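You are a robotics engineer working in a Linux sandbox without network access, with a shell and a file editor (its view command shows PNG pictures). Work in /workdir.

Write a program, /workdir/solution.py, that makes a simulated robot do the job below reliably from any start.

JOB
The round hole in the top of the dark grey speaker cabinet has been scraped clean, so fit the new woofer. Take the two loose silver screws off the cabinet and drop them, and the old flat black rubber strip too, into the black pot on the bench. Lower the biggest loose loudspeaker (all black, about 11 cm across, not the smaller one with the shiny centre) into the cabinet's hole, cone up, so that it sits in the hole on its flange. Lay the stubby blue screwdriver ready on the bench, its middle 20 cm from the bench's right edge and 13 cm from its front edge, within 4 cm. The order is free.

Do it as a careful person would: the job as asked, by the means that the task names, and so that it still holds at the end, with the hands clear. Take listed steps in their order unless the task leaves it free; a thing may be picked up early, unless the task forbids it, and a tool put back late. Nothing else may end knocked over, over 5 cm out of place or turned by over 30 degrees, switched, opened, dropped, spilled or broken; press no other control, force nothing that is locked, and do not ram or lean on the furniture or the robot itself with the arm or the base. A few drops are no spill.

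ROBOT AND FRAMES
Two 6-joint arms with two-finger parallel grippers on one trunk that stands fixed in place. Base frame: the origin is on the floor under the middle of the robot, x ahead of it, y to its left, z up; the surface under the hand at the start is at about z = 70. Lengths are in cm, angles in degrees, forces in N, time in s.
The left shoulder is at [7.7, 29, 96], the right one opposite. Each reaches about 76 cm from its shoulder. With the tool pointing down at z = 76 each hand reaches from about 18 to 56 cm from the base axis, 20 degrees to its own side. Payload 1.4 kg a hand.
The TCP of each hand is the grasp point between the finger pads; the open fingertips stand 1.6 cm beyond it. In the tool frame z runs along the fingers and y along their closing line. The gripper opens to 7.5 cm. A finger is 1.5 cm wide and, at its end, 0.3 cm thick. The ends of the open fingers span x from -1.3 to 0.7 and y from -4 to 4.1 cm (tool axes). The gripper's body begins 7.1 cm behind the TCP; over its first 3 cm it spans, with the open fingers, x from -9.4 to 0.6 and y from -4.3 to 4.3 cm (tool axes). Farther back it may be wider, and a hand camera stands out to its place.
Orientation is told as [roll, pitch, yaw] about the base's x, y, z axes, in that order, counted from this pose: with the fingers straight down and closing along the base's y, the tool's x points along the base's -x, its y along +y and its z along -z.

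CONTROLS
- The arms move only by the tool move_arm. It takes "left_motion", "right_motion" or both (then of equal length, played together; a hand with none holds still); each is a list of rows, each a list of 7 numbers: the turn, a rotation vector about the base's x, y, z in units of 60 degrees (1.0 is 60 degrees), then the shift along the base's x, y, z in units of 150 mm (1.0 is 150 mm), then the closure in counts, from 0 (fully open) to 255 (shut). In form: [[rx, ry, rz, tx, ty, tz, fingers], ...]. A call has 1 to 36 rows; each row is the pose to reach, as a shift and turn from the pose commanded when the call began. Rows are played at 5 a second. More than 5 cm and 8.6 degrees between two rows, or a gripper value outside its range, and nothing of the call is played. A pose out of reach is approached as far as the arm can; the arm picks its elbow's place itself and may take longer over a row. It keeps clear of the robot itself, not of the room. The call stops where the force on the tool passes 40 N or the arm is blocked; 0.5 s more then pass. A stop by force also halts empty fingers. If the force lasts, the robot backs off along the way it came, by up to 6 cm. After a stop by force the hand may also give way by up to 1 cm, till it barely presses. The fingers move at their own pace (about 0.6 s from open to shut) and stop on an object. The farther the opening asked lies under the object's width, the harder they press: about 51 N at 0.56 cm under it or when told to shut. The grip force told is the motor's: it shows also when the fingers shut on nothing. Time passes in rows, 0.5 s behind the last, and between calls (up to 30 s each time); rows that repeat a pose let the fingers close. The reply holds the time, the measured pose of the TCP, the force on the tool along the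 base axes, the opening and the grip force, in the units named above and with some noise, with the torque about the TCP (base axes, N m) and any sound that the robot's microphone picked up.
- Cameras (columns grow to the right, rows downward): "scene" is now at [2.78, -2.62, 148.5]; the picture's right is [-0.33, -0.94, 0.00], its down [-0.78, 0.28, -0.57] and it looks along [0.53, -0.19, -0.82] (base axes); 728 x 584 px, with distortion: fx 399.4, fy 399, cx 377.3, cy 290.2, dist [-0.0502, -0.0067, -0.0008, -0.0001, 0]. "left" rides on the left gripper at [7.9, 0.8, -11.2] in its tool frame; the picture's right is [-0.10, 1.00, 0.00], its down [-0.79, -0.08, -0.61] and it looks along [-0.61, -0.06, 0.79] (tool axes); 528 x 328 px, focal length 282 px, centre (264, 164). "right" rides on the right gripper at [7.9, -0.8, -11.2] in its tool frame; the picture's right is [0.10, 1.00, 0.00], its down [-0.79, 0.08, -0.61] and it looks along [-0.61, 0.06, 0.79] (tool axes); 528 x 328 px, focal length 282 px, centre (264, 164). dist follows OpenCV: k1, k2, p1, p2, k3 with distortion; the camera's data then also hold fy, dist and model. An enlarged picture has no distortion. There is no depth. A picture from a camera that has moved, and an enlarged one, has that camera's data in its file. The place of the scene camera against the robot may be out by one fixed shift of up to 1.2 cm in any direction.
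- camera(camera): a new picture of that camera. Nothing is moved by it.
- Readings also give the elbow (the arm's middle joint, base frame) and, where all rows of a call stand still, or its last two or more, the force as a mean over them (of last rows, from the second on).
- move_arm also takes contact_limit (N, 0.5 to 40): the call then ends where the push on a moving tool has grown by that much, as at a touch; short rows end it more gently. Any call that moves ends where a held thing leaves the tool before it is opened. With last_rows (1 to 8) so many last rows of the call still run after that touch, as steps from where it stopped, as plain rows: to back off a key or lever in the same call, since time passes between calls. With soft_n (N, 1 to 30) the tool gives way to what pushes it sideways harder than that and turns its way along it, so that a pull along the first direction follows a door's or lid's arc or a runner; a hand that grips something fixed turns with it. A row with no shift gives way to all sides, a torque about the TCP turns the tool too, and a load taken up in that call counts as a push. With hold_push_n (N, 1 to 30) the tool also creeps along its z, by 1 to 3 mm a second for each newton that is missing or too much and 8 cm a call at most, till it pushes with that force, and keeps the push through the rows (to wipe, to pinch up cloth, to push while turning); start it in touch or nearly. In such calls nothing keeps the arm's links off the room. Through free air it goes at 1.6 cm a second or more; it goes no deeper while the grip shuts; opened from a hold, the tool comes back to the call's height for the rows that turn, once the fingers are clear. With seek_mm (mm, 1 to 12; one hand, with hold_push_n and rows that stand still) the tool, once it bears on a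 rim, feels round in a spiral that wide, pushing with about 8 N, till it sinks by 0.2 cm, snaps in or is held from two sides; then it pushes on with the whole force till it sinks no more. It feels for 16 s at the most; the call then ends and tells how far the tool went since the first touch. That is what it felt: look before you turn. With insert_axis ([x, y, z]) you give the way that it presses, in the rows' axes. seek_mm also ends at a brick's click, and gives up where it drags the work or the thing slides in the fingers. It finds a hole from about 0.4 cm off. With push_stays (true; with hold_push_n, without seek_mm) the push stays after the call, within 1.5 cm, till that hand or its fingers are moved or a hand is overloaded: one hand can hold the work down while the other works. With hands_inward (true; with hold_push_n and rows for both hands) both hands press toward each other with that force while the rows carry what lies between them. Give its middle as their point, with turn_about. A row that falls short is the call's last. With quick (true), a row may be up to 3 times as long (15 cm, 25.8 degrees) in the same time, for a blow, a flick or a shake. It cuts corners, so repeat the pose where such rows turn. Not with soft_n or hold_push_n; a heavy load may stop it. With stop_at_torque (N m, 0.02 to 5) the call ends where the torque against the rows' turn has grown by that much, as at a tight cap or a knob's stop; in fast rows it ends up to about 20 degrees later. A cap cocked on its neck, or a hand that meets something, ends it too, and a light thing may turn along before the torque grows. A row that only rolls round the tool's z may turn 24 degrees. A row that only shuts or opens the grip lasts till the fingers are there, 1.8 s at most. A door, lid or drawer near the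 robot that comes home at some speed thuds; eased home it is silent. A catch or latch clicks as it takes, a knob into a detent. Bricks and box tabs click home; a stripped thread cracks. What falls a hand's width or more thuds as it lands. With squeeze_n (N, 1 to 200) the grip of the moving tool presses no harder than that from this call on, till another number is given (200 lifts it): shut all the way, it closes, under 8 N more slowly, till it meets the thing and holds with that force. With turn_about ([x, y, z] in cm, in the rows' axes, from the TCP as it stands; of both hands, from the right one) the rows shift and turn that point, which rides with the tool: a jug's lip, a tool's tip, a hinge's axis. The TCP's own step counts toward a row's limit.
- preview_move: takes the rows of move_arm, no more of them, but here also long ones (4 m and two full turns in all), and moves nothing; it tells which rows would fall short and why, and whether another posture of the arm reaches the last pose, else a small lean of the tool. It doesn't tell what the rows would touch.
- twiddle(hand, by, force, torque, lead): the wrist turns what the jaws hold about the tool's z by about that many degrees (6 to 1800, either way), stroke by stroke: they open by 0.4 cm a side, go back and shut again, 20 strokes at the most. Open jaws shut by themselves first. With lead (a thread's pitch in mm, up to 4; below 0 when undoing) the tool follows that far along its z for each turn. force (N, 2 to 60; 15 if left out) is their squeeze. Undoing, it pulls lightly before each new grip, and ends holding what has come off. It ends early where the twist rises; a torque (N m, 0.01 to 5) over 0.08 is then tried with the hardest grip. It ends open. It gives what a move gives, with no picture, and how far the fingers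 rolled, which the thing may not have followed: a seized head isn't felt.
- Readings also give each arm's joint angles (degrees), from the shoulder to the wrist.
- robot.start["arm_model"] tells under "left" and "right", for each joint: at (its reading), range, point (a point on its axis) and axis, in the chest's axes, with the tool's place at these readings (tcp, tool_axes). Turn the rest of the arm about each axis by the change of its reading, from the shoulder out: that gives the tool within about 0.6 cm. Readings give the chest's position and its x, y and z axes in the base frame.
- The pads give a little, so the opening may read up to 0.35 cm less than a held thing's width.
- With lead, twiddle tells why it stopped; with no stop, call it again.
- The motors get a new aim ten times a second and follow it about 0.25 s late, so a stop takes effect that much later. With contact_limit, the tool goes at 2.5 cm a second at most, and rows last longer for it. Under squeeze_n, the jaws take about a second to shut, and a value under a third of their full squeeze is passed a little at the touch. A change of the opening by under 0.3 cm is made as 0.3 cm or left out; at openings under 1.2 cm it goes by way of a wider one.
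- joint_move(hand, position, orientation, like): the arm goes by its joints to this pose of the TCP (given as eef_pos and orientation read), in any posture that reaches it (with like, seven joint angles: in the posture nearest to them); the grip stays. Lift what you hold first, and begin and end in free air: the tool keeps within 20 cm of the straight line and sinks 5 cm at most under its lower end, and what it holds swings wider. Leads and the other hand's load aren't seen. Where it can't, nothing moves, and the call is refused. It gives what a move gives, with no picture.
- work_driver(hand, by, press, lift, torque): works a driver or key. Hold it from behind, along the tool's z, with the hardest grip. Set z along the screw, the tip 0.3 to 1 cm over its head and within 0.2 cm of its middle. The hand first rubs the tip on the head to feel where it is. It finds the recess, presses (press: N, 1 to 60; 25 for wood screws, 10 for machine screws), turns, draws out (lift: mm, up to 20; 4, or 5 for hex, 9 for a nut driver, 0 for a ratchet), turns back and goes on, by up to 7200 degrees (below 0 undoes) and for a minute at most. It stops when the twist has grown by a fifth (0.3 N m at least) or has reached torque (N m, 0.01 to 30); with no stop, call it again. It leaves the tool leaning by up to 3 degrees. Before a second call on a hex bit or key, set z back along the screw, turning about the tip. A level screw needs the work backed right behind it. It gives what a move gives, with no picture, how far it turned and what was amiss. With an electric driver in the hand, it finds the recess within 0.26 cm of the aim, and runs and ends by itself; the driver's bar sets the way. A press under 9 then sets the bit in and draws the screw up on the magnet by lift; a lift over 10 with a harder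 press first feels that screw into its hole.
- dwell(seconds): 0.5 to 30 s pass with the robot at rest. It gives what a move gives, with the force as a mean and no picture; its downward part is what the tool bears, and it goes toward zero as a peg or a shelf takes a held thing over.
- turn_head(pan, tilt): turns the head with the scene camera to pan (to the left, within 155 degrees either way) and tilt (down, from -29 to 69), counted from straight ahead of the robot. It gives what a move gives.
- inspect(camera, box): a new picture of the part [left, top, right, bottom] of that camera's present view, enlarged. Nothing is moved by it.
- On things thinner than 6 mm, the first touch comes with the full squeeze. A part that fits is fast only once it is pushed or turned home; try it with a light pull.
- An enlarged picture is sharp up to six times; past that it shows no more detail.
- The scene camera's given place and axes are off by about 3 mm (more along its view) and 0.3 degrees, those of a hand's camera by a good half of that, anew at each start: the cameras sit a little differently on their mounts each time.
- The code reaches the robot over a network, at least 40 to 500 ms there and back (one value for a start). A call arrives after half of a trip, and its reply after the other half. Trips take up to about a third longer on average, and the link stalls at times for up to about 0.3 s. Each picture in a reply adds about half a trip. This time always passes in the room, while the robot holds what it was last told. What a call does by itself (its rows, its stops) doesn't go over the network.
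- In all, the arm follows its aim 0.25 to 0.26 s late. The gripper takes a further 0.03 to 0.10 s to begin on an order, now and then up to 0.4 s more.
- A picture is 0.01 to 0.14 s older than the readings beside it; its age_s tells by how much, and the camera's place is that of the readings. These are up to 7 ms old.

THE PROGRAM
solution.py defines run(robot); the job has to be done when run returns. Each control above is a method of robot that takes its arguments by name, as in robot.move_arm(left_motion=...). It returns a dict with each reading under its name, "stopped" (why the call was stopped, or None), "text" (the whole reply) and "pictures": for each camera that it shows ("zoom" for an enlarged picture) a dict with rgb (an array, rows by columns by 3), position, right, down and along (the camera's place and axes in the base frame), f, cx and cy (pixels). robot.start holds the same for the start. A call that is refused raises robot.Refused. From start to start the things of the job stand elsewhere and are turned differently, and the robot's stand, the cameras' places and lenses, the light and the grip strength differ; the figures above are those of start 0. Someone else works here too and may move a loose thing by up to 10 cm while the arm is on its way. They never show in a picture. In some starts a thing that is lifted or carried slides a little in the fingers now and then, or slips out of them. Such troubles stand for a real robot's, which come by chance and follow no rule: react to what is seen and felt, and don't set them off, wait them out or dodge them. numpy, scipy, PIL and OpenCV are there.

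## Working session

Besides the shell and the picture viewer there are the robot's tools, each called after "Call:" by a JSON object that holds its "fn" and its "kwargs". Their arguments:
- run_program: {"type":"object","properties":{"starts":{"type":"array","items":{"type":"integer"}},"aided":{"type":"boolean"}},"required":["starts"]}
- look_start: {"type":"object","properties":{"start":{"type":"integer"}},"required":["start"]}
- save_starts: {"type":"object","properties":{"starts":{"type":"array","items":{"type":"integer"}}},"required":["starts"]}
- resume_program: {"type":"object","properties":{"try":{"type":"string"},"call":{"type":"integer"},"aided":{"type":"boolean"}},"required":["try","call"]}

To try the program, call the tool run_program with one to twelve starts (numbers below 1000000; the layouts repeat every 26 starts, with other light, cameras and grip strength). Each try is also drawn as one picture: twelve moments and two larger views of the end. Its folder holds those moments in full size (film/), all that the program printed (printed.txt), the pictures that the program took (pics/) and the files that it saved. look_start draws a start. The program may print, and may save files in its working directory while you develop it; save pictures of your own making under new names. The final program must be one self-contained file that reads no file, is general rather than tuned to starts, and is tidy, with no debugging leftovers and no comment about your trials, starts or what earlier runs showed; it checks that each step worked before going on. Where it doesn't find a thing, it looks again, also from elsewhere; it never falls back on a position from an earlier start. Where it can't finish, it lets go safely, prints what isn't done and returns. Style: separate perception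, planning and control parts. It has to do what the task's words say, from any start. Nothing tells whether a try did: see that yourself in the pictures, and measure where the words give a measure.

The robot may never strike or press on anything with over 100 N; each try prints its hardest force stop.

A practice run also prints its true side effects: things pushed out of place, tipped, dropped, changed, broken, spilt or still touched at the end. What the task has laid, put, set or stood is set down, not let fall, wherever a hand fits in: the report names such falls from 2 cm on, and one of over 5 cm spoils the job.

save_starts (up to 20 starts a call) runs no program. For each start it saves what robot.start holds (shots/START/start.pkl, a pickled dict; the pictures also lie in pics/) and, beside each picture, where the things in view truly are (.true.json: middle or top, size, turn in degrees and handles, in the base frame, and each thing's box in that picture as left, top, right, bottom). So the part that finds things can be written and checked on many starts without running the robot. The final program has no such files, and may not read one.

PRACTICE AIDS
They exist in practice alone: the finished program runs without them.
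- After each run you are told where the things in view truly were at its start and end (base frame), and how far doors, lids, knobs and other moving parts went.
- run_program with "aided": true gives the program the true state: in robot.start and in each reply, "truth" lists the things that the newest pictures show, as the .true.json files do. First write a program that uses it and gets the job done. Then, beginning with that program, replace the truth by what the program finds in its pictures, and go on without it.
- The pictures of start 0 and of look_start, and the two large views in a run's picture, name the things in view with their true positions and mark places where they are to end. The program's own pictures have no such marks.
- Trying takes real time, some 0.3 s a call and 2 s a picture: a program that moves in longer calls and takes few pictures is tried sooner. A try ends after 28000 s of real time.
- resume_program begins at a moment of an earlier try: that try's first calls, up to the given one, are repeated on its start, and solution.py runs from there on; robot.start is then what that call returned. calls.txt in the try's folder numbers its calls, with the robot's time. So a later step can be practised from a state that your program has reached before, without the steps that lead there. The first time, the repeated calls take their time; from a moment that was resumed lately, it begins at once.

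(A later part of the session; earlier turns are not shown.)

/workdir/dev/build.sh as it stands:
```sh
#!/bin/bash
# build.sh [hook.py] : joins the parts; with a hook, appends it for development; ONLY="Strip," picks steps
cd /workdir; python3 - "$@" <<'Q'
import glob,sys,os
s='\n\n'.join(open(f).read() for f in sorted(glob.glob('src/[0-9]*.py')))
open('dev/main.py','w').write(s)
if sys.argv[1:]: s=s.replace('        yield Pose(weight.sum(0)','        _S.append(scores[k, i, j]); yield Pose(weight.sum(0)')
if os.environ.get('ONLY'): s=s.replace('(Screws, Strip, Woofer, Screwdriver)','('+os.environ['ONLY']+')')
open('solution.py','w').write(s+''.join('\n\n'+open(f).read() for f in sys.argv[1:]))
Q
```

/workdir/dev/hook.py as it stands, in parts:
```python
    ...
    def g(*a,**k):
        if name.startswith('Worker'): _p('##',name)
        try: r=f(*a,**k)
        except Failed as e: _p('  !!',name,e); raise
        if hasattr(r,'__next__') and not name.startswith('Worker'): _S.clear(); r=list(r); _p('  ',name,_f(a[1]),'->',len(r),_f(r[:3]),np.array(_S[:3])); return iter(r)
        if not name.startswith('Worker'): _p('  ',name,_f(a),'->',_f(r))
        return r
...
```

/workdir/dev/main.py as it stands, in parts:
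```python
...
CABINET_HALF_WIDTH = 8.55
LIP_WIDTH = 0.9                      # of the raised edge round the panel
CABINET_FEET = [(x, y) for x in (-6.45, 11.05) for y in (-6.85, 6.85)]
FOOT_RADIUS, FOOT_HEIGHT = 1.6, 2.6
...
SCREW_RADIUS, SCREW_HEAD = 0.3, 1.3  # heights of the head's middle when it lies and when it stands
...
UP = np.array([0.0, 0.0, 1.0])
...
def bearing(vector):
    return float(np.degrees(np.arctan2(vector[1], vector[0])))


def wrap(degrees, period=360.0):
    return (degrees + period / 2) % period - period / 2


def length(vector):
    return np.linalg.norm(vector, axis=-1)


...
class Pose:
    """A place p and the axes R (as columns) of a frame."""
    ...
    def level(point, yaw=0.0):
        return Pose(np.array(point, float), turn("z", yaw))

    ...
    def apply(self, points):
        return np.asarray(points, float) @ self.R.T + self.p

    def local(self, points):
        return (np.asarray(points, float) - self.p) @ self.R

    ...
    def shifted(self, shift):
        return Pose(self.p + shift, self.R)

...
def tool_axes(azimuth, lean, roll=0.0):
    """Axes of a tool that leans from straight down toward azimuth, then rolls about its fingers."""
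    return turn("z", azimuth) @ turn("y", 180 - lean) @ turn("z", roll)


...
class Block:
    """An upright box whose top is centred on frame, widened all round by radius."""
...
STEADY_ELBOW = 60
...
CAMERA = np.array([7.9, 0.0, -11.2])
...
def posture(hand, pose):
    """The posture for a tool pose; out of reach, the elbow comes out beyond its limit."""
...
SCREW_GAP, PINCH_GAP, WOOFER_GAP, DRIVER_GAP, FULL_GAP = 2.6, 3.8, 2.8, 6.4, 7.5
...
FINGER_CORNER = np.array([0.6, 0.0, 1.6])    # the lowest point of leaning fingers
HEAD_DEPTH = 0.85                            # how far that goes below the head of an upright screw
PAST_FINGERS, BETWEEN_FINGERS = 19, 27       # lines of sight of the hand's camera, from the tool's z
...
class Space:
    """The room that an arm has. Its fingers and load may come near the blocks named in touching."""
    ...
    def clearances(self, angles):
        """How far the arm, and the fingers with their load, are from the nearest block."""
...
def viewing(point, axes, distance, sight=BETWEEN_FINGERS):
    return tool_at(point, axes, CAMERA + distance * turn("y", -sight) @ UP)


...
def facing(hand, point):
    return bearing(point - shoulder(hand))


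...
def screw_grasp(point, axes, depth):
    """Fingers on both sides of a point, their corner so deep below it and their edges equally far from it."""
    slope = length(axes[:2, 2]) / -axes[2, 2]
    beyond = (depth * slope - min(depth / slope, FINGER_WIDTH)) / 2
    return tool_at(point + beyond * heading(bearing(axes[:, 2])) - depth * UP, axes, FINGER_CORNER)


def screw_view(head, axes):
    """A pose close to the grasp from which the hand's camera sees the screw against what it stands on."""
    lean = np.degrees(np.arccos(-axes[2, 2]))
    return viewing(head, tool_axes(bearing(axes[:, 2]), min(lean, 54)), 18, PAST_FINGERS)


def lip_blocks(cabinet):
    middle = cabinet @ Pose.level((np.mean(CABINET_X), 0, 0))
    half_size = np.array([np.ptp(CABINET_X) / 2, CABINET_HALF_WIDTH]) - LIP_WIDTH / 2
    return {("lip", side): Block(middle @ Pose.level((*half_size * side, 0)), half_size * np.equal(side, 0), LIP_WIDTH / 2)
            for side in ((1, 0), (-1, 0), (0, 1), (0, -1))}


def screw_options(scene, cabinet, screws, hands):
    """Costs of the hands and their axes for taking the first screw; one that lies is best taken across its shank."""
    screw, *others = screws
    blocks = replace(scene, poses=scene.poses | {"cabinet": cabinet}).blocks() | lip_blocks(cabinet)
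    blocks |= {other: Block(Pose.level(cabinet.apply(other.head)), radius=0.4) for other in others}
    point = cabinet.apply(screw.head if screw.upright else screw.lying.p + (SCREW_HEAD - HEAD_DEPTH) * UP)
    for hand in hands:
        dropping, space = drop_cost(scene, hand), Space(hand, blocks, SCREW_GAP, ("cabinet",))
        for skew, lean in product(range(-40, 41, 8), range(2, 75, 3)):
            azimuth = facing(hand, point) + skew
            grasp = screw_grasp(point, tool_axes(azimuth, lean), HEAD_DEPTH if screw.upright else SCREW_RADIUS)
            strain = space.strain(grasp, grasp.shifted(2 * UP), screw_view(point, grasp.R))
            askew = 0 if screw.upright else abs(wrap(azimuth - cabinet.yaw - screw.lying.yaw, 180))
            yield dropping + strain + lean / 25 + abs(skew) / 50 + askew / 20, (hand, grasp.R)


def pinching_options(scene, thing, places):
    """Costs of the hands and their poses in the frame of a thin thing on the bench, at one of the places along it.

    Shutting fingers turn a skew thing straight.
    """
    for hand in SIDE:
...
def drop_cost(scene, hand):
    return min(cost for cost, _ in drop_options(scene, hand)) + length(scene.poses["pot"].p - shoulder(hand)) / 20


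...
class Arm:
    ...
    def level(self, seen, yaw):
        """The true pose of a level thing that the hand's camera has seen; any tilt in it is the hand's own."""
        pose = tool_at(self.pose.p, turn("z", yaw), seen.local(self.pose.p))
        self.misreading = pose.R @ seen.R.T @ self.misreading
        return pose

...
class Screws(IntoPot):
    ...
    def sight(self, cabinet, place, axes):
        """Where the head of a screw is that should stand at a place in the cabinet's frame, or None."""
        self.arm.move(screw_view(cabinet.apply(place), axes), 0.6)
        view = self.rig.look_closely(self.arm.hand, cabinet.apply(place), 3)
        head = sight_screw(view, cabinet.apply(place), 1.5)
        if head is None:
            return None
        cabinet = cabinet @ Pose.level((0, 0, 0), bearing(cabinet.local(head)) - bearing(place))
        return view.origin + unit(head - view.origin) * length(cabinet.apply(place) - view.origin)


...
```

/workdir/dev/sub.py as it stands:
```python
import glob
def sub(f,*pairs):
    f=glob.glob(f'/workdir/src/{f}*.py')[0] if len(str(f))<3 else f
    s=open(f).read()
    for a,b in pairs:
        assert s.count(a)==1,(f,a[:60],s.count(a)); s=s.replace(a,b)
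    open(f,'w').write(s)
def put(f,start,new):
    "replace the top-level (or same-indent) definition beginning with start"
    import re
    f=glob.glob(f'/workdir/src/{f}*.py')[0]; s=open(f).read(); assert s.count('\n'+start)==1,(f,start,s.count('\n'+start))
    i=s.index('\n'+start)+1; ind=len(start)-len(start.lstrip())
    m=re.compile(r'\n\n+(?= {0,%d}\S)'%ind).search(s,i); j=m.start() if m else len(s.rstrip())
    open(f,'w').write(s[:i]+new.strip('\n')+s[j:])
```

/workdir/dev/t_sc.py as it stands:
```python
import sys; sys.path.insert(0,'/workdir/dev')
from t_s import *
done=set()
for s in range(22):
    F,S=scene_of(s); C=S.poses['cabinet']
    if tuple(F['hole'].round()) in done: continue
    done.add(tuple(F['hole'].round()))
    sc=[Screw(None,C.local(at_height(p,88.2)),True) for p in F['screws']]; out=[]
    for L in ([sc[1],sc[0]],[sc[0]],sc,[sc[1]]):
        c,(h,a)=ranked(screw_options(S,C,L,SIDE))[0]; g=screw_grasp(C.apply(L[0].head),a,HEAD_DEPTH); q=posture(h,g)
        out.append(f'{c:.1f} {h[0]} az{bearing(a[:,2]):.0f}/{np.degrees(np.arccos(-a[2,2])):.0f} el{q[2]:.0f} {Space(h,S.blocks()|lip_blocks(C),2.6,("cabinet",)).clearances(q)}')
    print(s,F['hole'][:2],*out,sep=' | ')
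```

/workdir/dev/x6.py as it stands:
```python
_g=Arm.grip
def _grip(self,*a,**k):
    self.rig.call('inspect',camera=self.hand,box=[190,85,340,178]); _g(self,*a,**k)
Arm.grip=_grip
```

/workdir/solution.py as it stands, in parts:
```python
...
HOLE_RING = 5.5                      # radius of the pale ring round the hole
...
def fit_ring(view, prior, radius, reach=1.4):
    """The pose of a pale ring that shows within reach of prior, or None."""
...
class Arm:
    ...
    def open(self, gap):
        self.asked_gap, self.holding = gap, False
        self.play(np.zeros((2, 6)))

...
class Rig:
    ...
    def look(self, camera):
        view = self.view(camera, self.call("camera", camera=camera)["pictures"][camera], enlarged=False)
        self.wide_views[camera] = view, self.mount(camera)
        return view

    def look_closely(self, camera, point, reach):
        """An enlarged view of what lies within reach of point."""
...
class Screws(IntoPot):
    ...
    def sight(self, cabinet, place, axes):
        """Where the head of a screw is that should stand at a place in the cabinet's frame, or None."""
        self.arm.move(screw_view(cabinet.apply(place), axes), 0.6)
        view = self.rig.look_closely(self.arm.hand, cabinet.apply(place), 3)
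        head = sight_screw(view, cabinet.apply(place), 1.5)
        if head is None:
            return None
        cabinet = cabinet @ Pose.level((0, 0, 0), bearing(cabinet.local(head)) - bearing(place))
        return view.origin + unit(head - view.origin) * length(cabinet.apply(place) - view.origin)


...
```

```bash
cd /workdir && sed -n 108,145p src/2_perception.py; cat dev/t_s.py dev/t_all.py dev/rep.py dev/gp.py dev/sl.sh dev/pic.py; nproc
```

```text
    return Pattern(CABINET_Z + SCREW_RADIUS, 360,
                   [(channel, contrast, (0, y), [(0, -0.58), (0, 0.58), (-0.6, 0)]) for y in (-0.18, 0, 0.18)]
                   + [(channel, 0.7 * contrast, (x, 0), [(x, -0.4), (x, 0.4)]) for x in (0.55, 0.7, 0.85)],
                   least_score, 0.07)


HOLE = ring_pattern(CABINET_Z, HOLE_RING)
POT = ring_pattern(POT_Z, POT_RING)
WOOFER = Pattern(BENCH_Z + WOOFER_HEIGHT, 0,
                 [(COOL, 0.35, r * u, [6.5 * u]) for u in circle(1, 24)[:, :2] for r in (3.0, 5.0)],
                 0.5, 0.4, bare=(16, 0.25))
STRIP = Pattern(BENCH_Z + 0.2, 180,
                [(COOL, 0.35, (x, 0), [(x, -1.2), (x, 1.2)]) for x in np.linspace(-3.2, 3.2, 9)]
                + [(COOL, 0.35, (3.3 * end, 0), [(4.6 * end, 0)]) for end in (-1, 1)])
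DRIVER = Pattern(BENCH_Z + DRIVER_RADIUS + 0.3, 360,
                 [(COOL, 0.35, (x, y), [(-2.0, y)]) for x in (-4.1, 0.15) for y in (-0.7, 0, 0.7)]
                 + [(COOL, 0.8, (x, 0), [(x, -2.6), (x, 2.6), (end, 0.8), (end, -0.8)])
                    for x, end in ((-4.1, -5.6), (0.15, 1.8))]
                 + [(COOL, 0.3, (-2.0, y), [(-2.0, 2.4 * y)]) for y in (-1.1, 1.1)]
                 + [(COOL, 0.2, (x, 0), [(x, -0.9), (x, 0.9)]) for x in (1.8, 2.8, 3.8)])
SHINING_SCREW = screw_pattern(LIGHT, 0.5, 0.55)
SCREW_ON_PANEL = screw_pattern(COOL, -0.15, 0.8)
SCREW_ON_WOOD = Pattern(BENCH_Z + SCREW_RADIUS, 180,
                        [(COOL, 0.35, (x, 0), [(x, -0.5), (x, 0.5), *circle(1.2, 16)[:, :2]]) for x in (-0.5, 0, 0.5)],
                        0.4, 0.1, bare=(4, 0.6))


def match(view, pattern, frame, reach, allowed=None, ground=None, yaws=None):
    """Poses in the xy plane of frame, within reach, at which the pattern shows; best first.

    allowed(plan, points) may rule out places. ground(points) may mark the even
    surface that the thing is on; all else is then painted over in its colour.
    """
    cell = pattern.cell
    margin = 2 + round(max(length(np.array(probe[3])).max() for probe in pattern.probes) / cell)
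    plan, points = view.plan(frame, reach + margin * cell, cell)
    if ground:
        plan[~ground(points)] = np.nanmedian(plan[ground(points)], axis=0)
import sys; sys.path.insert(0,'/workdir/dev')
from main import *
from truth import full
np.set_printoptions(precision=1,suppress=True)
def scene_of(s):
    F=full(s); S=Scene(); S.bench.yaw=F['yaw']; S.bench.edges={e:F['corner'] for e in EDGES}
    S.poses={'cabinet':Pose.level(F['hole'],36+F['yaw']),'pot':Pose.level(at_height(F['pot'][0],POT_Z)),'woofer':Pose.level(at_height(F['woofer'][0],74.8),F['woofer'][1]+45),'strip':Pose.level(F['strip'][0],F['strip'][1])}
    if F['driver']: S.poses['screwdriver']=Pose.level(F['driver'][0]+.3*UP,F['driver'][1])
    return F,S
if __name__=='__main__':
  done=set()
  for s in range(26):
    F,S=scene_of(s)
    if tuple(F['hole'].round()) in done: continue
    done.add(tuple(F['hole'].round()))
    sc=[Screw(at_height(p,88.2),86.9,True) for p in F['screws']]; out=[]
    for i in (0,1):
        c,(h,a)=min(screw_options(S,sc[i],[sc[1-i]]),key=lambda o:o[0]); g=screw_grasp(sc[i],a); q=posture(h,g)
        out.append(f'{c:.1f} {h[0]} az{bearing(a[:,2]):.0f}/{np.degrees(np.arccos(-a[2,2])):.0f} el{q[2]:.0f}/{posture(h,viewing(sc[i].head,a,16.5))[2]:.0f} {Space(h,S.blocks(),2.6,("cabinet",)).clearances(q)}')
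    print(s,F['hole'][:2],*out,sep=' | ')
import os,sys; os.environ['OMP_NUM_THREADS']='1'; sys.path.insert(0,'/workdir/dev')
from t_s import *
from multiprocessing import Pool
def f(s):
    if not full(s)['pot']: return ''
    F,sc=scene_of(s); b=lambda o:min(o,key=lambda x:x[0],default=(np.inf,'-'))
    C=sc.poses['cabinet']; S=[Screw(None,C.local(at_height(p,88.2)),True) for p in F['screws']]
    r=[b(screw_options(sc,C,S[::-1],SIDE)),b(pinching_options(sc,Pose.level(*F['strip']),(-2,0,2))),b(woofer_options(sc,sc.poses['woofer']))]
    del sc.poses['woofer']; r.append(b(screwdriver_options(sc,sc.poses['screwdriver'],F['goal'])))
    w=r[2][1]
    return f'{s}:'+' '.join(f'{w[0][0]}{c:.0f}' for c,w in r)+(f' W{180-w[1].tilt:.0f}/{w[2]}' if len(w)>1 else '')
if __name__=='__main__': print(' | '.join(Pool().map(f,range(26))))
import sys,glob,re; sys.path.insert(0,'/workdir/dev')
import numpy as np
from truth import full
np.set_printoptions(precision=1,suppress=True)
for d in sorted(glob.glob(f'/workdir/runs/{sys.argv[1]}_*'),key=lambda d:int(d.split('start')[1])):
    s=int(d.split('start')[1]); F=full(s); L=open(d+'/log.txt').read()
    g=re.findall(r'goal \[(.*?)\]',L); calls=re.findall(r'^   \[(\d+)\]',L,re.M)[-1]
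    seq=''.join({'Screws':'s','Strip':'t','Woofer':'W','Screwdriver':'D'}[x] for x in re.findall(r'## Worker\.(\w+)\.take',L))
    print(s,f'L{s%26}',calls,seq,'true goal',F['goal'][:2],'est',g and (np.array(g[-1].split(),float)-F['goal'])[:2],'hole',F['hole'][:2])
import sys,glob,re,subprocess,cv2,numpy as np
ims=[]
for d in sorted(sum((glob.glob('/workdir/runs/'+a) for a in sys.argv[1:]),[])):
    L=open(d+'/log.txt').read()
    for n,pose,gap in re.findall(r'\[(\d+)\] . 5r .*?(az\S+) .*gap (\S+) .*squeeze_n',L)[:4]:
        f=subprocess.check_output(['python3','/workdir/dev/pic.py',d.split('/')[-1],str(int(n)-1)],text=True).strip()
        i=cv2.resize(cv2.imread(f),(300,186),interpolation=cv2.INTER_AREA); i=(255*(i/255.)**.8).astype(np.uint8)
        cv2.putText(i,f"{d.split('start')[1]}:{n} {pose} {gap}",(4,180),0,.5,(0,0,255),1); ims.append(i)
while len(ims)%5: ims.append(ims[0]*0)
cv2.imwrite('/tmp/m.png',np.vstack([np.hstack(ims[k:k+5]) for k in range(0,len(ims),5)]))
#!/bin/bash
# sl.sh run pattern nth lines : short log
awk -v p="$2" -v n="${3:-1}" '$0~p{c++} c>=n' /workdir/runs/$1/log.txt | grep -v "fit_ring (scene\|find_ring\|find_on_bench\|confirm\|find_edge\|\] camera\|\] inspect\|turn_head\|plan_over\|plan look\|bench_yaw" | sed 's/  */ /g; s/\[ /[/g; s/ \]/]/g; s/hold_push_n insert_axis/T/; s/Worker.//' | cut -c1-${5:-130} | head -${4:-30}
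import sys,glob,re,os
# pic.py run call... -> picture files of these calls
d='/workdir/runs/'+sys.argv[1]
calls=[int(n) for n in re.findall(r'^   \[(\d+)\] (?:camera|inspect)',open(d+'/log.txt').read(),re.M)]
pics=sorted((f for f in glob.glob(d+'/pics/*.png') if not os.path.basename(f).startswith('000')),key=lambda f:int(os.path.basename(f).split('_')[0]))
pics=pics[-len(calls):]
print(*[pics[calls.index(int(c))] for c in sys.argv[2:]])
2
```

```bash
cd /workdir && cat > /tmp/e.py <<'E'
import sys; sys.path.insert(0,'/workdir/dev')
from sub import *
put('3','def screw_view',
'''def screw_view(hand, head, axes):
    """The nearest steady pose from which the hand's camera sees the screw against what it stands on."""
    axes = tool_axes(bearing(axes[:, 2]), min(np.degrees(np.arccos(-axes[2, 2])), 54))
    for distance in range(18, 27, 2):
        pose = viewing(head, axes, distance, PAST_FINGERS)
        if posture(hand, pose)[2] > STEADY_ELBOW - 10:
            break
    return pose''')
sub('3',('screw_view(point, grasp.R)','screw_view(hand, point, grasp.R)'),('HEAD_DEPTH = 0.85  ','HEAD_DEPTH = 1.05  '))
sub('6',('screw_view(cabinet.apply(place), axes)','screw_view(self.arm.hand, cabinet.apply(place), axes)'))
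sub('/workdir/dev/t_sc.py',("el{q[2]:.0f} ","el{q[2]:.0f}/{posture(h,v)[2]:.0f} d{length(v.apply(CAMERA)-C.apply(L[0].head)):.0f} "),("q=posture(h,g)","q=posture(h,g); v=screw_view(h,C.apply(L[0].head),a)"))
E
python3 /tmp/e.py && bash dev/build.sh dev/hook.py && time python3 dev/t_sc.py
```

```text
0 | [63.8 -8.7] | 9.1 l az-27/59 el64/64 d18 [4.8 0.8] | 9.5 l az-46/53 el65/71 d18 [5.8 0.6] | 9.5 l az-46/53 el65/71 d18 [5.8 0.6] | 9.1 l az-27/59 el64/64 d18 [4.8 0.8]
1 | [58.8 -8.7] | 8.2 l az-29/47 el64/67 d18 [6.1 0.8] | 9.0 l az-48/53 el84/87 d18 [6.1 0.6] | 9.0 l az-48/53 el84/87 d18 [6.1 0.6] | 8.2 l az-29/47 el64/67 d18 [6.1 0.8]
2 | [ 42.5 -47.7] | 9.3 r az24/17 el73/59 d18 [7.3 0.4] | 11.0 r az-16/11 el84/69 d18 [6.6 0.1] | 11.0 r az-16/11 el84/69 d18 [6.6 0.1] | 9.3 r az24/17 el73/59 d18 [7.3 0.4]
3 | [63.8 -3.7] | 8.7 l az-23/53 el64/71 d18 [5.4 0.7] | 9.3 l az-50/53 el72/76 d18 [6.3 0.6] | 9.3 l az-50/53 el72/76 d18 [6.3 0.6] | 8.7 l az-23/53 el64/71 d18 [5.4 0.7]
4 | [68.8 -3.7] | 9.4 l az-21/65 el60/59 d20 [3.8 0.7] | 9.6 l az-40/59 el65/63 d18 [5.  0.6] | 9.6 l az-40/59 el65/63 d18 [5.  0.6] | 9.4 l az-21/65 el60/59 d20 [3.8 0.7]
6 | [68.8  1.3] | 9.1 l az-17/62 el64/59 d18 [4.2 0.7] | 9.5 l az-44/56 el65/67 d18 [5.5 0.6] | 9.5 l az-44/56 el65/67 d18 [5.5 0.6] | 9.1 l az-17/62 el64/59 d18 [4.2 0.7]
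10 | [68.8 -8.7] | 10.5 l az-25/68 el52/58 d22 [3.5 0.7] | 10.0 l az-36/62 el61/55 d18 [4.4 0.5] | 10.0 l az-36/62 el61/55 d18 [4.4 0.5] | 10.4 l az-25/71 el56/58 d22 [2.7 0.7]
real	0m51.794s
user	0m50.733s
sys	0m0.116s
```

```bash
cd /workdir && cat > /tmp/e.py <<'E'
import sys; sys.path.insert(0,'/workdir/dev')
from sub import *
sub('6',('''        view = self.rig.look_closely(self.arm.hand, cabinet.apply(place), 3)
''','''        cabinet = fit_ring(self.rig.look(self.arm.hand), cabinet, HOLE_RING) or cabinet
        view = self.rig.look_closely(self.arm.hand, cabinet.apply(place), 3)
'''))
E
python3 /tmp/e.py && ONLY="Screws," bash dev/build.sh dev/hook.py dev/x6.py && python3 -c "import ast;ast.parse(open('solution.py').read())"
```

```text
(no output)
```

Call:
{"fn": "run_program", "kwargs": {"starts": [152,154,157,158,166,168], "aided": true}}

```text
start 152: the program ran to its end; ended at 132 s after 72 calls; force stops 0; side effects: none; picture: runs/045_start152/film.png
truly, at the start (base frame, cm): black rubber strip middle [38.1, 24.4, 70.1], turned -167.0 degrees; new four-inch woofer middle [32.0, -8.0, 72.4], turned -152.0 degrees; round woofer hole top [68.8, -8.7, 82.3], turned -54.0 degrees; stubby screwdriver middle [47.1, -17.6, 71.6], turned 162.0 degrees; low black pot middle [53.3, 22.3, 74.3], turned -138.0 degrees; iron socket switch middle [27.2, -10.0, 61.1], turned to -12.0 degrees (shut -12.0, open 12.0); pink repair ticket middle [59.0, -3.8, 70.1], its own corners [[60.1, -0.2, 70.0], [55.3, -3.8, 70.0], [57.9, -7.4, 70.0], [62.7, -3.9, 70.0]], 100% lying open; right bench drawer middle [42.5, 18.0, 59.7], slid to 0.0 (shut 0.0, open 28.0)
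truly, at the end (base frame, cm): black rubber strip middle [38.1, 24.4, 70.1], turned -167.0 degrees; old screw middle [54.7, 23.7, 70.6], turned 106.0 degrees; new four-inch woofer middle [32.0, -8.0, 72.4], turned -152.0 degrees; round woofer hole top [68.8, -8.7, 82.3], turned -54.0 degrees; stubby screwdriver middle [47.1, -17.6, 71.6], turned 162.0 degrees; repair bench top top [61.5, 34.8, 70.0], turned -90.0 degrees
truly, parts that move: iron socket switch turns from -12 (shut) to 12 (open) degrees: -12 at the start, -12 to -12 on the way, -12 at the end; right bench drawer slides from 0 (shut) to 280 (open) mm: 0 at the start, 0 to 0 on the way, 0 at the end; radio volume knob turns from 0 (shut) to 270 (open) degrees: 0 at the start, 0 to 0 on the way, 0 at the end; radio tuning knob turns from 0 (shut) to 270 (open) degrees: 0 at the start, 0 to 0 on the way, 0 at the end; radio tone knob turns from 0 (shut) to 270 (open) degrees: 0 at the start, 0 to 0 on the way, 0 at the end

start 154: the program ran to its end; ended at 117 s after 69 calls; force stops 0; side effects: none; picture: runs/045_start154/film.png
truly, at the start (base frame, cm): black rubber strip middle [42.7, 17.8, 70.1], turned 160.0 degrees; new four-inch woofer middle [31.9, 4.8, 72.4], turned -167.0 degrees; stubby screwdriver middle [47.2, -14.9, 71.6], turned -82.0 degrees; low black pot middle [51.8, 29.0, 74.3], turned 171.0 degrees; iron socket switch middle [27.2, -5.0, 61.1], turned to -12.0 degrees (shut -12.0, open 12.0); right bench drawer middle [42.5, 23.0, 59.7], slid to 0.0 (shut 0.0, open 28.0)
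truly, at the end (base frame, cm): black rubber strip middle [42.7, 17.8, 70.1], turned 160.0 degrees; old screw middle [54.7, 27.2, 70.6], turned 145.0 degrees; new four-inch woofer middle [31.9, 4.8, 72.4], turned -167.0 degrees; round woofer hole top [68.8, -3.7, 82.3], turned -54.0 degrees; stubby screwdriver middle [47.2, -14.9, 71.6], turned -82.0 degrees; repair bench top top [61.5, 39.8, 70.0], turned -90.0 degrees
truly, parts that move: iron socket switch turns from -12 (shut) to 12 (open) degrees: -12 at the start, -12 to -12 on the way, -12 at the end; right bench drawer slides from 0 (shut) to 280 (open) mm: 0 at the start, 0 to 0 on the way, 0 at the end; radio volume knob turns from 0 (shut) to 270 (open) degrees: 0 at the start, 0 to 0 on the way, 0 at the end; radio tuning knob turns from 0 (shut) to 270 (open) degrees: 0 at the start, 0 to 0 on the way, 0 at the end; radio tone knob turns from 0 (shut) to 270 (open) degrees: 0 at the start, 0 to 0 on the way, 0 at the end

start 157: the program ran to its end; ended at 132 s after 75 calls; force stops 0; side effects: none; picture: runs/045_start157/film.png
truly, at the start (base frame, cm): black rubber strip middle [33.1, 24.3, 70.1], turned -108.0 degrees; black pot top [42.9, 26.1, 70.4], turned -30.0 degrees; new four-inch woofer middle [22.8, -3.0, 72.4], turned 20.0 degrees; stubby screwdriver middle [35.6, -20.9, 71.6], turned -45.0 degrees; repair bench top top [51.5, 34.8, 70.0], turned -90.0 degrees; low black pot middle [42.9, 26.1, 74.3], turned -30.0 degrees; terminal tag middle [56.4, 21.8, 75.1], turned -40.0 degrees; pink repair ticket middle [49.0, -3.8, 70.1], its own corners [[50.1, -0.2, 70.0], [45.3, -3.8, 70.0], [47.9, -7.4, 70.0], [52.7, -3.9, 70.0]], 100% lying open; amplifier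 board middle [55.6, 29.7, 76.6], turned -90.0 degrees; three-inch woofer middle [59.9, 24.4, 76.7], turned -78.0 degrees; subwoofer cabinet middle [60.7, -7.3, 80.8], turned -54.0 degrees; radio volume knob middle [54.1, 41.0, 80.6], turned to 0.0 degrees (shut 0.0, open 270.0); radio tuning knob middle [54.1, 43.3, 80.6], turned to 0.0 degrees (shut 0.0, open 270.0); square speaker box middle [60.5, 25.3, 72.6], turned -90.0 degrees; radio tone knob middle [54.1, 45.6, 80.6], turned to 0.0 degrees (shut 0.0, open 270.0); black speaker wire middle [60.9, 5.8, 72.4]
truly, at the end (base frame, cm): black rubber strip middle [33.1, 24.3, 70.1], turned -108.0 degrees; old screw middle [45.3, 25.4, 70.6], turned -35.0 degrees; new four-inch woofer middle [22.8, -3.0, 72.4], turned 20.0 degrees; round woofer hole top [58.8, -8.7, 82.3], turned -54.0 degrees; stubby screwdriver middle [35.6, -20.9, 71.6], turned -45.0 degrees; repair bench top top [51.5, 34.8, 70.0], turned -90.0 degrees
truly, parts that move: radio volume knob turns from 0 (shut) to 270 (open) degrees: 0 at the start, 0 to 0 on the way, 0 at the end; radio tuning knob turns from 0 (shut) to 270 (open) degrees: 0 at the start, 0 to 0 on the way, 0 at the end; radio tone knob turns from 0 (shut) to 270 (open) degrees: 0 at the start, 0 to 0 on the way, 0 at the end

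start 158: the program ran to its end; ended at 629 s after 208 calls; force stops 0; side effects: none; picture: runs/045_start158/film.png
truly, at the start (base frame, cm): black rubber strip middle [31.9, -1.7, 70.1], turned 88.0 degrees; black pot top [52.3, -16.1, 70.4], turned 13.0 degrees; new four-inch woofer middle [27.7, -22.8, 72.4], turned 159.0 degrees; round woofer hole top [42.5, -47.7, 82.3], turned -99.0 degrees; stubby screwdriver middle [19.1, -38.5, 71.6], turned -93.0 degrees; repair bench top top [68.1, -11.8, 70.0], turned -135.0 degrees; subwoofer cabinet middle [44.8, -48.1, 80.8], turned -99.0 degrees; pink repair ticket middle [39.0, -37.3, 70.1], its own corners [[42.3, -35.6, 70.0], [36.4, -34.6, 70.0], [35.7, -39.1, 70.0], [41.6, -40.0, 70.0]], 100% lying open; red speaker wire middle [54.0, -39.2, 72.3]; black speaker wire middle [54.2, -38.9, 72.4]; low black pot middle [52.3, -16.1, 74.3], turned 13.0 degrees; black flat screwdriver middle [39.4, -64.3, 72.9], turned -128.0 degrees; terminal tag middle [62.3, -24.5, 75.1], turned -85.0 degrees; short cream wire middle [64.3, -28.9, 75.1], turned -135.0 degrees; three-inch woofer middle [66.7, -25.1, 76.7], turned -123.0 degrees
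truly, at the end (base frame, cm): black rubber strip middle [31.9, -1.7, 70.1], turned 88.0 degrees; new four-inch woofer middle [27.7, -22.8, 72.4], turned 159.0 degrees; round woofer hole top [42.5, -47.8, 82.3], turned -99.0 degrees; stubby screwdriver middle [19.1, -38.5, 71.6], turned -93.0 degrees; repair bench top top [68.1, -11.8, 70.0], turned -135.0 degrees; subwoofer cabinet middle [44.8, -48.2, 80.8], turned -99.0 degrees; black flat screwdriver middle [39.4, -64.3, 72.9], turned -128.0 degrees; pink repair ticket middle [39.0, -37.3, 70.1], its own corners [[42.3, -35.6, 70.0], [36.4, -34.6, 70.0], [35.7, -39.1, 70.0], [41.6, -40.0, 70.0]], 100% lying open
truly, parts that move: radio volume knob turns from 0 (shut) to 270 (open) degrees: 0 at the start, 0 to 0 on the way, 0 at the end; right bench drawer slides from 0 (shut) to 280 (open) mm: 0 at the start, 0 to 0 on the way, 0 at the end; radio tuning knob turns from 0 (shut) to 270 (open) degrees: 0 at the start, 0 to 0 on the way, 0 at the end; iron socket switch turns from -12 (shut) to 12 (open) degrees: -12 at the start, -12 to -12 on the way, -12 at the end
screw: it slipped out of the fingers
screw: can't find the screw
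screw: can't find the screw
screw: can't find the screw
Not done: both screws in the pot

start 166: the program ran to its end; ended at 134 s after 78 calls; force stops 0; side effects: none; picture: runs/045_start166/film.png
truly, at the start (base frame, cm): black rubber strip middle [41.8, 10.2, 70.1], turned -11.0 degrees; new four-inch woofer middle [43.6, -3.3, 72.4], turned 57.0 degrees; stubby screwdriver middle [47.8, -19.7, 71.6], turned 109.0 degrees; low black pot middle [50.4, 23.3, 74.3], turned 105.0 degrees; iron socket switch middle [27.2, -10.0, 61.1], turned to -12.0 degrees (shut -12.0, open 12.0); right bench drawer middle [42.5, 18.0, 59.7], slid to 0.0 (shut 0.0, open 28.0)
truly, at the end (base frame, cm): black rubber strip middle [41.8, 10.2, 70.1], turned -11.0 degrees; old screw middle [52.7, 23.8, 70.6], turned -80.0 degrees; old screw middle [47.2, 24.5, 70.6], turned -71.0 degrees; new four-inch woofer middle [43.6, -3.3, 72.4], turned 57.0 degrees; round woofer hole top [68.8, -8.7, 82.3], turned -54.0 degrees; stubby screwdriver middle [47.8, -19.7, 71.6], turned 109.0 degrees; repair bench top top [61.5, 34.8, 70.0], turned -90.0 degrees
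truly, parts that move: iron socket switch turns from -12 (shut) to 12 (open) degrees: -12 at the start, -12 to -12 on the way, -12 at the end; right bench drawer slides from 0 (shut) to 280 (open) mm: 0 at the start, 0 to 0 on the way, 0 at the end; radio volume knob turns from 0 (shut) to 270 (open) degrees: 0 at the start, 0 to 0 on the way, 0 at the end; radio tuning knob turns from 0 (shut) to 270 (open) degrees: 0 at the start, 0 to 0 on the way, 0 at the end; radio tone knob turns from 0 (shut) to 270 (open) degrees: 0 at the start, 0 to 0 on the way, 0 at the end

start 168: the program ran to its end; ended at 126 s after 75 calls; force stops 0; side effects: none; picture: runs/045_start168/film.png
truly, at the start (base frame, cm): black rubber strip middle [33.9, 19.9, 70.1], turned 128.0 degrees; new four-inch woofer middle [45.3, 0.0, 72.4], turned 92.0 degrees; round woofer hole top [68.8, -8.7, 82.3], turned -54.0 degrees; stubby screwdriver middle [46.7, -21.1, 71.6], turned -169.0 degrees; repair bench top top [61.5, 34.8, 70.0], turned -90.0 degrees; low black pot middle [51.0, 19.1, 74.3], turned 17.0 degrees; iron socket switch middle [27.2, -10.0, 61.1], turned to -12.0 degrees (shut -12.0, open 12.0); pink repair ticket middle [59.0, -3.8, 70.1], its own corners [[60.1, -0.2, 70.0], [55.3, -3.8, 70.0], [57.9, -7.4, 70.0], [62.7, -3.9, 70.0]], 100% lying open
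truly, at the end (base frame, cm): black rubber strip middle [33.9, 19.9, 70.1], turned 128.0 degrees; old screw middle [53.6, 16.4, 70.6], turned 5.0 degrees; new four-inch woofer middle [45.3, 0.0, 72.4], turned 92.0 degrees; round woofer hole top [68.8, -8.7, 82.3], turned -54.0 degrees; stubby screwdriver middle [46.7, -21.1, 71.6], turned -169.0 degrees; repair bench top top [61.5, 34.8, 70.0], turned -90.0 degrees
truly, parts that move: iron socket switch turns from -12 (shut) to 12 (open) degrees: -12 at the start, -12 to -12 on the way, -12 at the end; radio volume knob turns from 0 (shut) to 270 (open) degrees: 0 at the start, 0 to 0 on the way, 0 at the end; right bench drawer slides from 0 (shut) to 280 (open) mm: 0 at the start, 0 to 0 on the way, 0 at the end; radio tuning knob turns from 0 (shut) to 270 (open) degrees: 0 at the start, 0 to 0 on the way, 0 at the end; radio tone knob turns from 0 (shut) to 270 (open) degrees: 0 at the start, 0 to 0 on the way, 0 at the end
```

```bash
cd /workdir && python3 dev/gp.py "045_*"; bash dev/sl.sh 045_start158 "Screws.take" 1 60 150; grep -h "fit_ring (left\|sight_screw" runs/045_start1{52,57}/log.txt | sed 's/  */ /g' | cut -c1-130 | grep -v " 5.10"
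```

```text
## Screws.take
 plan reach it (8.45 (right az9/20))
 [11] r 2r [0. 0. 0.] -> [15.01 -51.94 104.19] az-68/22 F [1.3, -2.5, 2.4] gap 2.6 
 [12] r 20r [26.14 7.09 -2.81] -> [40.98 -45. 101.42] az10/20 F [-4.7, 2.7, -2.4] gap 2.6 
 fit_ring (right <[43.26 -46.23 87.17] y-9 t0.0> 5.50) -> <[43.11 -47.21 87.22] y-9 t1.0>
 plan reach it (8.47 (right az8/20))
 [15] r 16r [10.3 1.86 -7.02] -> [51.17 -43.11 94.58] az8/20 F [-0.3, -0.5, -0.4] gap 2.6 
 fit_ring (right <[43.23 -47.43 87.27] y-9 t0.0> 5.50) -> None
 sight_screw (right [51.23 -43.02 88.57] 1.50) -> [51.13 -42.58 87.42]
 [18] r 7r [-1.16 0.19 -3.14] -> [50.21 -42.91 90.7] az8/20 F [5.7, -2.6, 1.9] gap 2.6 
 [19] r 3r [-0.12 0.11 0.12] -> [50.11 -42.79 90.77] az8/20 F [5.1, -1.1, 0.7] gap 2.6 
 [20] r 8r [-0.19 -0.09 -2.37] -> [50.04 -42.85 89.06] az8/20 F [1.6, -1.6, 2.3] gap 2.6 
 [22] r 5r [0. 0. 0.] -> [50.03 -42.84 89.06] az8/21 F [4.4, -2.0, 0.8] gap 0.56 squeeze_n
 [23] r 8r [0.04 -0.01 5.88] -> [49.91 -42.74 93.97] az8/20 F [-2.0, 1.0, -3.1] gap 0.56 
 [24] r 10r [-7.24 7.11 -0.16] -> [42.79 -35.79 94.44] az9/21 F [4.6, -2.3, 1.3] gap 0.56 
## IntoPot.put
 plan reach the pot (1.85 az18/30)
 [25] r 12r [6.83 19.8 -8.25] -> [49.45 -16.11 86.73] az17/30 F [-3.4, -1.6, 1.1] gap 0.56 
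 TRUE old screw [49.9, -16.1, 85.5] -121.0 13
 fit_ring (right <[53.38 -14.79 78.5] y-0 t0.0> 5.10) -> <[52.52 -15.49 78.71] y0 t3.9>
 [27] r 7r [2.66 -0.35 -3.54] -> [52.12 -16.13 83.11] az17/30 F [-7.9, -1.4, 0.7] gap 0.56 
 TRUE old screw [52.5, -15.7, 81.8] -121.0 14
 fit_ring (right <[52.74 -15.99 78.78] y0 t0.0> 5.10) -> <[52.79 -16.19 78.7] y0 t0.5>
 [29] r 8r [-0.28 -0.37 -5.34] -> [52.17 -16.43 78.18] az18/30 F [-0.2, 1.0, 1.3] gap 0.56 
 [30] r 2r [0. 0. 0.] -> [52.12 -16.46 78.12] az18/30 F [-0.7, 0.3, 2.2] gap 2.08 
 [31] r 12r [0.32 0.09 10.24] -> [51.95 -16.58 86.65] az18/30 F [-0.4, 0.1, -2.5] gap 2.08 
## Screws.done
 [32] r 30r [-37.12 -35.32 17.1] -> [15.48 -51.98 104.88] az-68/23 F [1.9, -0.3, 0.5] gap 2.08 
 TRUE old screw [52.2, -16.3, 70.6] -171.0 80
 fit_woofer (scene <[29.01 -22.03 74.8] y0 t0.0> 0.30) -> <[28.98 -21.97 75.11] y24 t0.1>
 screws_on_cabinet (scene <[43.64 -46.71 87.31] y-9 t0.0> SHINING_SCREW) -> (S[1.81 7.15 1.3])
## Screws.take
 plan reach it (11.13 (right az-14/11))
 [39] r 2r [0. 0. 0.] -> [15.35 -52.01 104.88] az-68/23 F [2.2, -1.5, 2.0] gap 2.57 
 [40] r 15r [23.95 10.4 -3.45] -> [38.8 -41.57 101.4] az-13/19 F [-4.0, 1.0, -2.6] gap 2.57 
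 fit_ring (right <[43.64 -46.71 87.31] y-9 t0.0> 5.50) -> <[43.1 -47.28 86.98] y-9 t1.5>
 plan reach it (11.11 (right az-15/11))
 [42] r 14r [7.8 0.67 -7.17] -> [46.67 -40.95 94.49] az-17/11 F [-9.6, 2.9, -3.3] gap 2.57 
 fit_ring (right <[43. -47.64 87.1] y-9 t0.0> 5.50) -> <[42.89 -47.64 86.71] y-9 t1.3>
 sight_screw (right [45.8 -40.83 87.84] 1.50) -> [45.77 -41. 88.34]
 [45] r 7r [-1.01 -0.13 -3.28] -> [45.85 -40.89 90.59] az-17/11 F [0.6, 0.4, -0.7] gap 2.57 
 [46] r 3r [-0.15 -0.04 -0.] -> [45.72 -40.84 90.58] az-15/11 F [5.4, -0.8, 1.3] gap 2.57 
 [47] r 8r [-0.25 -0.05 -2.84] -> [45.68 -40.93 88.67] az-14/11 F [-1.9, 1.2, 0.8] gap 2.57 
 [49] r 5r [0. 0. 0.] -> [45.72 -40.53 88.75] az-9/12 F [0.0, 1.0, 2.3] gap 0.87 squeeze_n
 [50] r 8r [0.06 -0.02 5.87] -> [45.4 -40.83 90.78] az-11/11 F [0.3, 0.1, -0.2] gap 0.0 stopped in row 5 (right hand): the held thing left the tool; t
 !! Screws.take it slipped out of the fingers
## Step.let_go
 [51] r 2r [0. 0. 0.] -> [45.4 -40.82 90.79] az-11/11 F [0.2, -0.3, -0.2] gap 0.99 
 [52] r 8r [0.02 -0. 5.67] -> [45.27 -40.74 95.64] az-11/11 F [-0.7, -0.6, -1.4] gap 0.99 
## Screws.done
 [53] r 18r [-30.46 -11.05 8.4] -> [15.11 -52.08 105.02] az-69/23 F [1.8, -2.0, 1.7] gap 0.99 
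 TRUE old screw [52.6, -39.2, 72.4] -87.0 80
 TRUE subwoofer cabinet [44.8, -48.2, 80.8] -99.0 0
 fit_woofer (scene <[29. -22.04 74.8] y0 t0.0> 0.30) -> <[28.98 -21.98 75.11] y24 t0.1>
 screws_on_cabinet (scene <[43.62 -46.8 87.34] y-9 t0.0> SHINING_SCREW) -> ()
 screws_on_cabinet (scene <[43.62 -46.8 87.34] y-9 t0.0> SCREW_ON_PANEL) -> ()
 fit_woofer (scene <[29. -22.04 74.8] y0 t0.0> 0.30) -> <[28.98 -21.98 75.11] y24 t0.1>
 [70] r 2r [0. 0. 0.] -> [15.01 -52.01 104.97] az-69/23 F [1.4, -0.9, 1.0] gap 7.47 
 [71] r 22r [20.01 17.71 -7.37] -> [34.86 -34.12 97.49] az-47/8 F [-1.6, -0.9, -1.7] gap 7.47 
 [72] r 22r [-8.41 29.63 -9.62] -> [26.55 -4.67 87.99] az-75/16 F [-1.2, -3.9, 0.5] gap 7.47 
 fit_ring (left <[67. -9.33 85.88] y36 t0.0> 5.50) -> <[68.83 -8.05 85.72] y36 t4.1>
 fit_ring (left <[69.49 -7.71 86.21] y36 t0.0> 5.50) -> <[69.71 -8.07 86.02] y36 t0.1>
 sight_screw (left [71.42 0.77 87.33] 1.50) -> [71.42 0.77 87.31]
 fit_ring (left <[66.96 -9.32 85.91] y36 t0.0> 5.50) -> <[68.61 -8.02 85.43] y36 t4.0>
 fit_ring (left <[69.33 -7.78 86.1 ] y36 t0.0> 5.50) -> <[69.5 -8.11 86.06] y36 t0.3>
 sight_screw (left [66.79 -1.25 87.34] 1.50) -> [66.71 -1.35 87.21]
 fit_ring (left <[58.45 -7.69 86.85] y36 t0.0> 5.50) -> <[59.21 -7.92 86.42] y36 t1.1>
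 fit_ring (left <[59.45 -7.93 86.6 ] y36 t0.0> 5.50) -> <[59.71 -8.85 86.63] y36 t1.4>
 sight_screw (left [61.54 0.03 87.75] 1.50) -> [61.44 -0.13 87.46]
 fit_ring (left <[58.44 -7.69 86.86] y36 t0.0> 5.50) -> <[58.94 -7.77 86.03] y36 t2.2>
 fit_ring (left <[59.45 -7.86 86.44] y36 t0.0> 5.50) -> <[59.49 -8.31 86.23] y36 t1.3>
 sight_screw (left [56.85 -1.42 87.55] 1.50) -> [56.46 -1.66 87.4 ]
```

View /tmp/m.png

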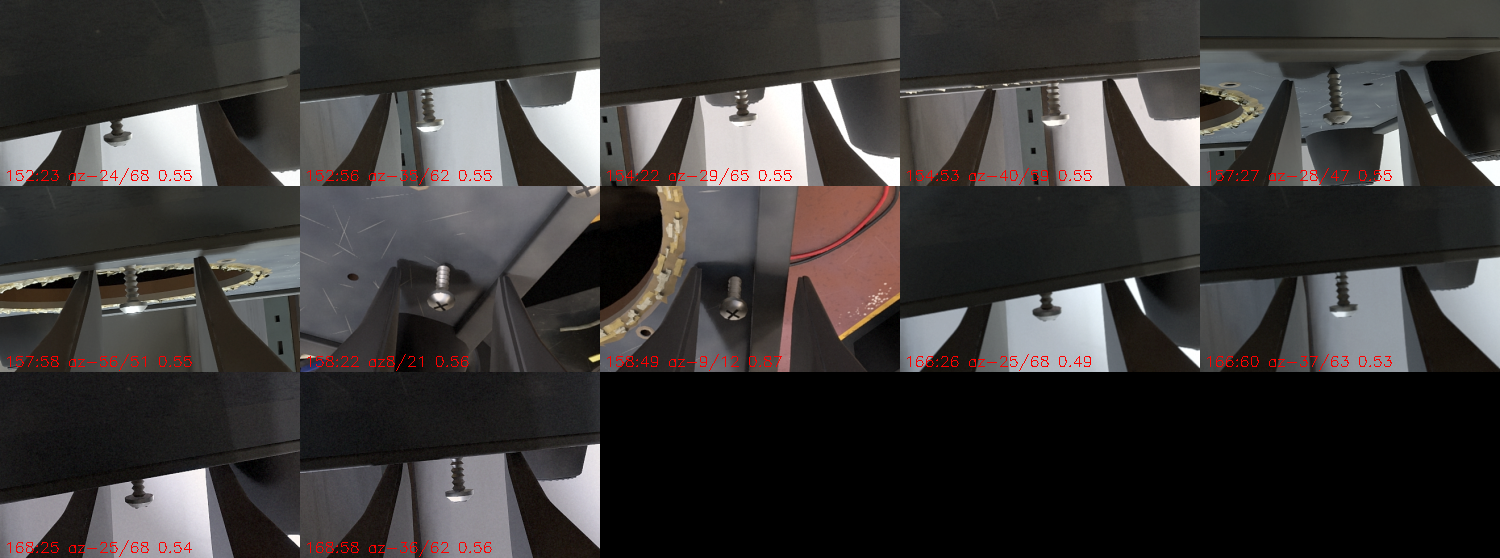

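```bash
cd /workdir && cat > /tmp/e.py <<'E'
import sys; sys.path.insert(0,'/workdir/dev')
from sub import *
put('3','def lip_blocks','@@@')
sub('3',('@@@\n\n\n',''))
put('3','def screw_options','''
def screw_options(scene, cabinet, screws, hands):
    """Costs of the hands and their axes for taking the first screw.

    The fingertips keep away from the cabinet's edge; a screw that lies is best taken from above, across its shank.
    """
    screw, *others = screws
    blocks = replace(scene, poses=scene.poses | {"cabinet": cabinet}).blocks()
    blocks |= {other: Block(Pose.level(cabinet.apply(other.head)), radius=0.4) for other in others}
    point, depth = cabinet.apply(screw.head if screw.upright else screw.lying.p), HEAD_DEPTH if screw.upright else SCREW_RADIUS
    for hand in hands:
        dropping, space = drop_cost(scene, hand), Space(hand, blocks, SCREW_GAP, ("cabinet",))
        for skew, lean in product(range(-56, 57, 8), range(2, 75, 3)):
            azimuth = facing(hand, point) + skew
            grasp = screw_grasp(point, tool_axes(azimuth, lean), depth)
            strain = space.strain(grasp, grasp.shifted(2 * UP), screw_view(hand, point, grasp.R))
            tips = grasp.apply(FINGER_CORNER + np.outer((-1, 1), (0, SCREW_GAP / 2, 0)))
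            overhang = max(0, 1.4 + blocks["cabinet"].distance(tips - 5 * UP).max())
            askew = abs(lean - 45) if screw.upright else lean + abs(wrap(azimuth - cabinet.yaw - screw.lying.yaw, 180))
            yield dropping + strain + 3 * overhang ** 2 + askew / 20 + abs(skew) / 50, (hand, grasp.R)
''')
sub('1',("LIP_WIDTH = 0.9                      # of the raised edge round the panel\n",""))
sub('/workdir/dev/t_sc.py',("S.blocks()|lip_blocks(C)","S.blocks()"),(""".clearances(q)}')""",""".clearances(q)} y{C.local(g.apply(FINGER_CORNER+np.outer((-1,1),(0,1.3,0))))[:,1]}')"""),("([sc[1],sc[0]],[sc[0]],sc,[sc[1]])","([sc[1],sc[0]],[sc[0]])"))
E
python3 /tmp/e.py && ONLY="Screws," bash dev/build.sh dev/hook.py dev/x6.py && time python3 dev/t_sc.py
```

```text
0 | [63.8 -8.7] | 7.4 l az-27/56 el59/64 d18 [5.1 0.8] y[5.1 6.3] | 6.6 l az-38/50 el62/67 d18 [5.  3.9] y[6.6 7.3]
1 | [58.8 -8.7] | 6.4 l az-29/47 el64/67 d18 [6.1 0.8] y[5.5 6.6] | 6.1 l az-40/47 el77/78 d18 [5.4 4.1] y[6.7 7.3]
2 | [ 42.5 -47.7] | 7.4 r az-48/44 el109/105 d18 [4.9 0.9] y[5.1 7.1] | 8.1 r az-72/53 el112/107 d18 [3.8 3. ] y[6.2 7.4]
3 | [63.8 -3.7] | 7.0 l az-23/53 el64/71 d18 [5.4 0.8] y[5.1 6.5] | 6.5 l az-42/47 el66/67 d18 [5.5 4.2] y[6.8 7.3]
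4 | [68.8 -3.7] | 7.8 l az-21/65 el60/59 d20 [3.8 0.7] y[4.6 6.1] | 6.8 l az-32/56 el62/67 d18 [4.2 3.4] y[6.2 7.2]
6 | [68.8  1.3] | 7.4 l az-17/59 el59/59 d18 [4.5 0.7] y[4.9 6.4] | 6.7 l az-36/53 el64/70 d18 [4.7 3.7] y[6.4 7.2]
10 | [68.8 -8.7] | 8.9 l az-25/68 el52/58 d22 [3.5 0.7] y[4.5 5.8] | 7.3 l az-28/59 el57/56 d18 [3.5 2.9] y[6.  7.2]
real	0m26.652s
user	0m25.896s
sys	0m0.106s
```

```bash
cd /workdir && time python3 dev/t_all.py
```

```text
0:l7 l7 l11 r4 W55/30 | 1:l6 l7 l7 r4 W65/0 | 2:r7 r6 l40 r9 W80/-30 | 3:l7 l7 l5 r4 W70/10 | 4:l8 l6 l10 r4 W55/10 | 5:l8 l6 l6 r4 W70/-10 | 6:l7 l11 l8 r4 W75/-30 | 7:l6 l14 l11 r4 W55/20 | 8:l8 l6 l5 r4 W70/0 | 9:l7 l8 r11 r4 W55/20 | 10:l9 l6 l8 r4 W65/20 | 11:l8 l9 l8 r4 W70/30 | 12:l9 l7 r7 r4 W70/20 | 13:l9 l6 l8 r4 W65/-10 | 14:l7 l6 l8 r4 W70/30 | 15:l8 l7 l8 r4 W60/-20 | 16:l7 l8 r12 r5 W55/20 | 17:l8 l8 l10 r4 W75/30 | 18:l8 l7 l5 r4 W70/0 | 19:l8 l9 l10 r4 W50/0 | 20:l7 l8 l7 r4 W60/0 | 21:l7 l6 l6 r4 W70/-10 |  | 23:l7 l6 l12 r4 W55/30 | 24:l8 l6 l9 r4 W55/0 | 25:l7 l6 l9 r4 W55/0
real	2m57.228s
user	5m33.472s
sys	0m0.138s
```

```bash
cd /workdir && bash dev/build.sh dev/hook.py && awk 'length>120{print FILENAME":"FNR": "length}' src/*.py; python3 - <<'E'
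import ast,re
s=open('/workdir/dev/main.py').read(); t=ast.parse(s)
names=set()
for n in ast.walk(t):
    if isinstance(n,(ast.FunctionDef,ast.ClassDef)): names.add(n.name)
    if isinstance(n,ast.Name) and isinstance(n.ctx,ast.Store): names.add(n.id)
    if isinstance(n,ast.Attribute) and isinstance(n.ctx,ast.Store): names.add(n.attr)
    if isinstance(n,ast.alias): names.add(n.asname or n.name)
    if isinstance(n,ast.arg): names.add(n.arg)
print([n for n in names if len(re.findall(r'\b'+n+r'\b',s))<2])
E
```

```text
src/3_planning.py:84: 121
src/3_planning.py:112: 121
src/3_planning.py:233: 127
src/3_planning.py:344: 122
src/6_job.py:203: 121
['run', '__matmul__', 'rays']
```

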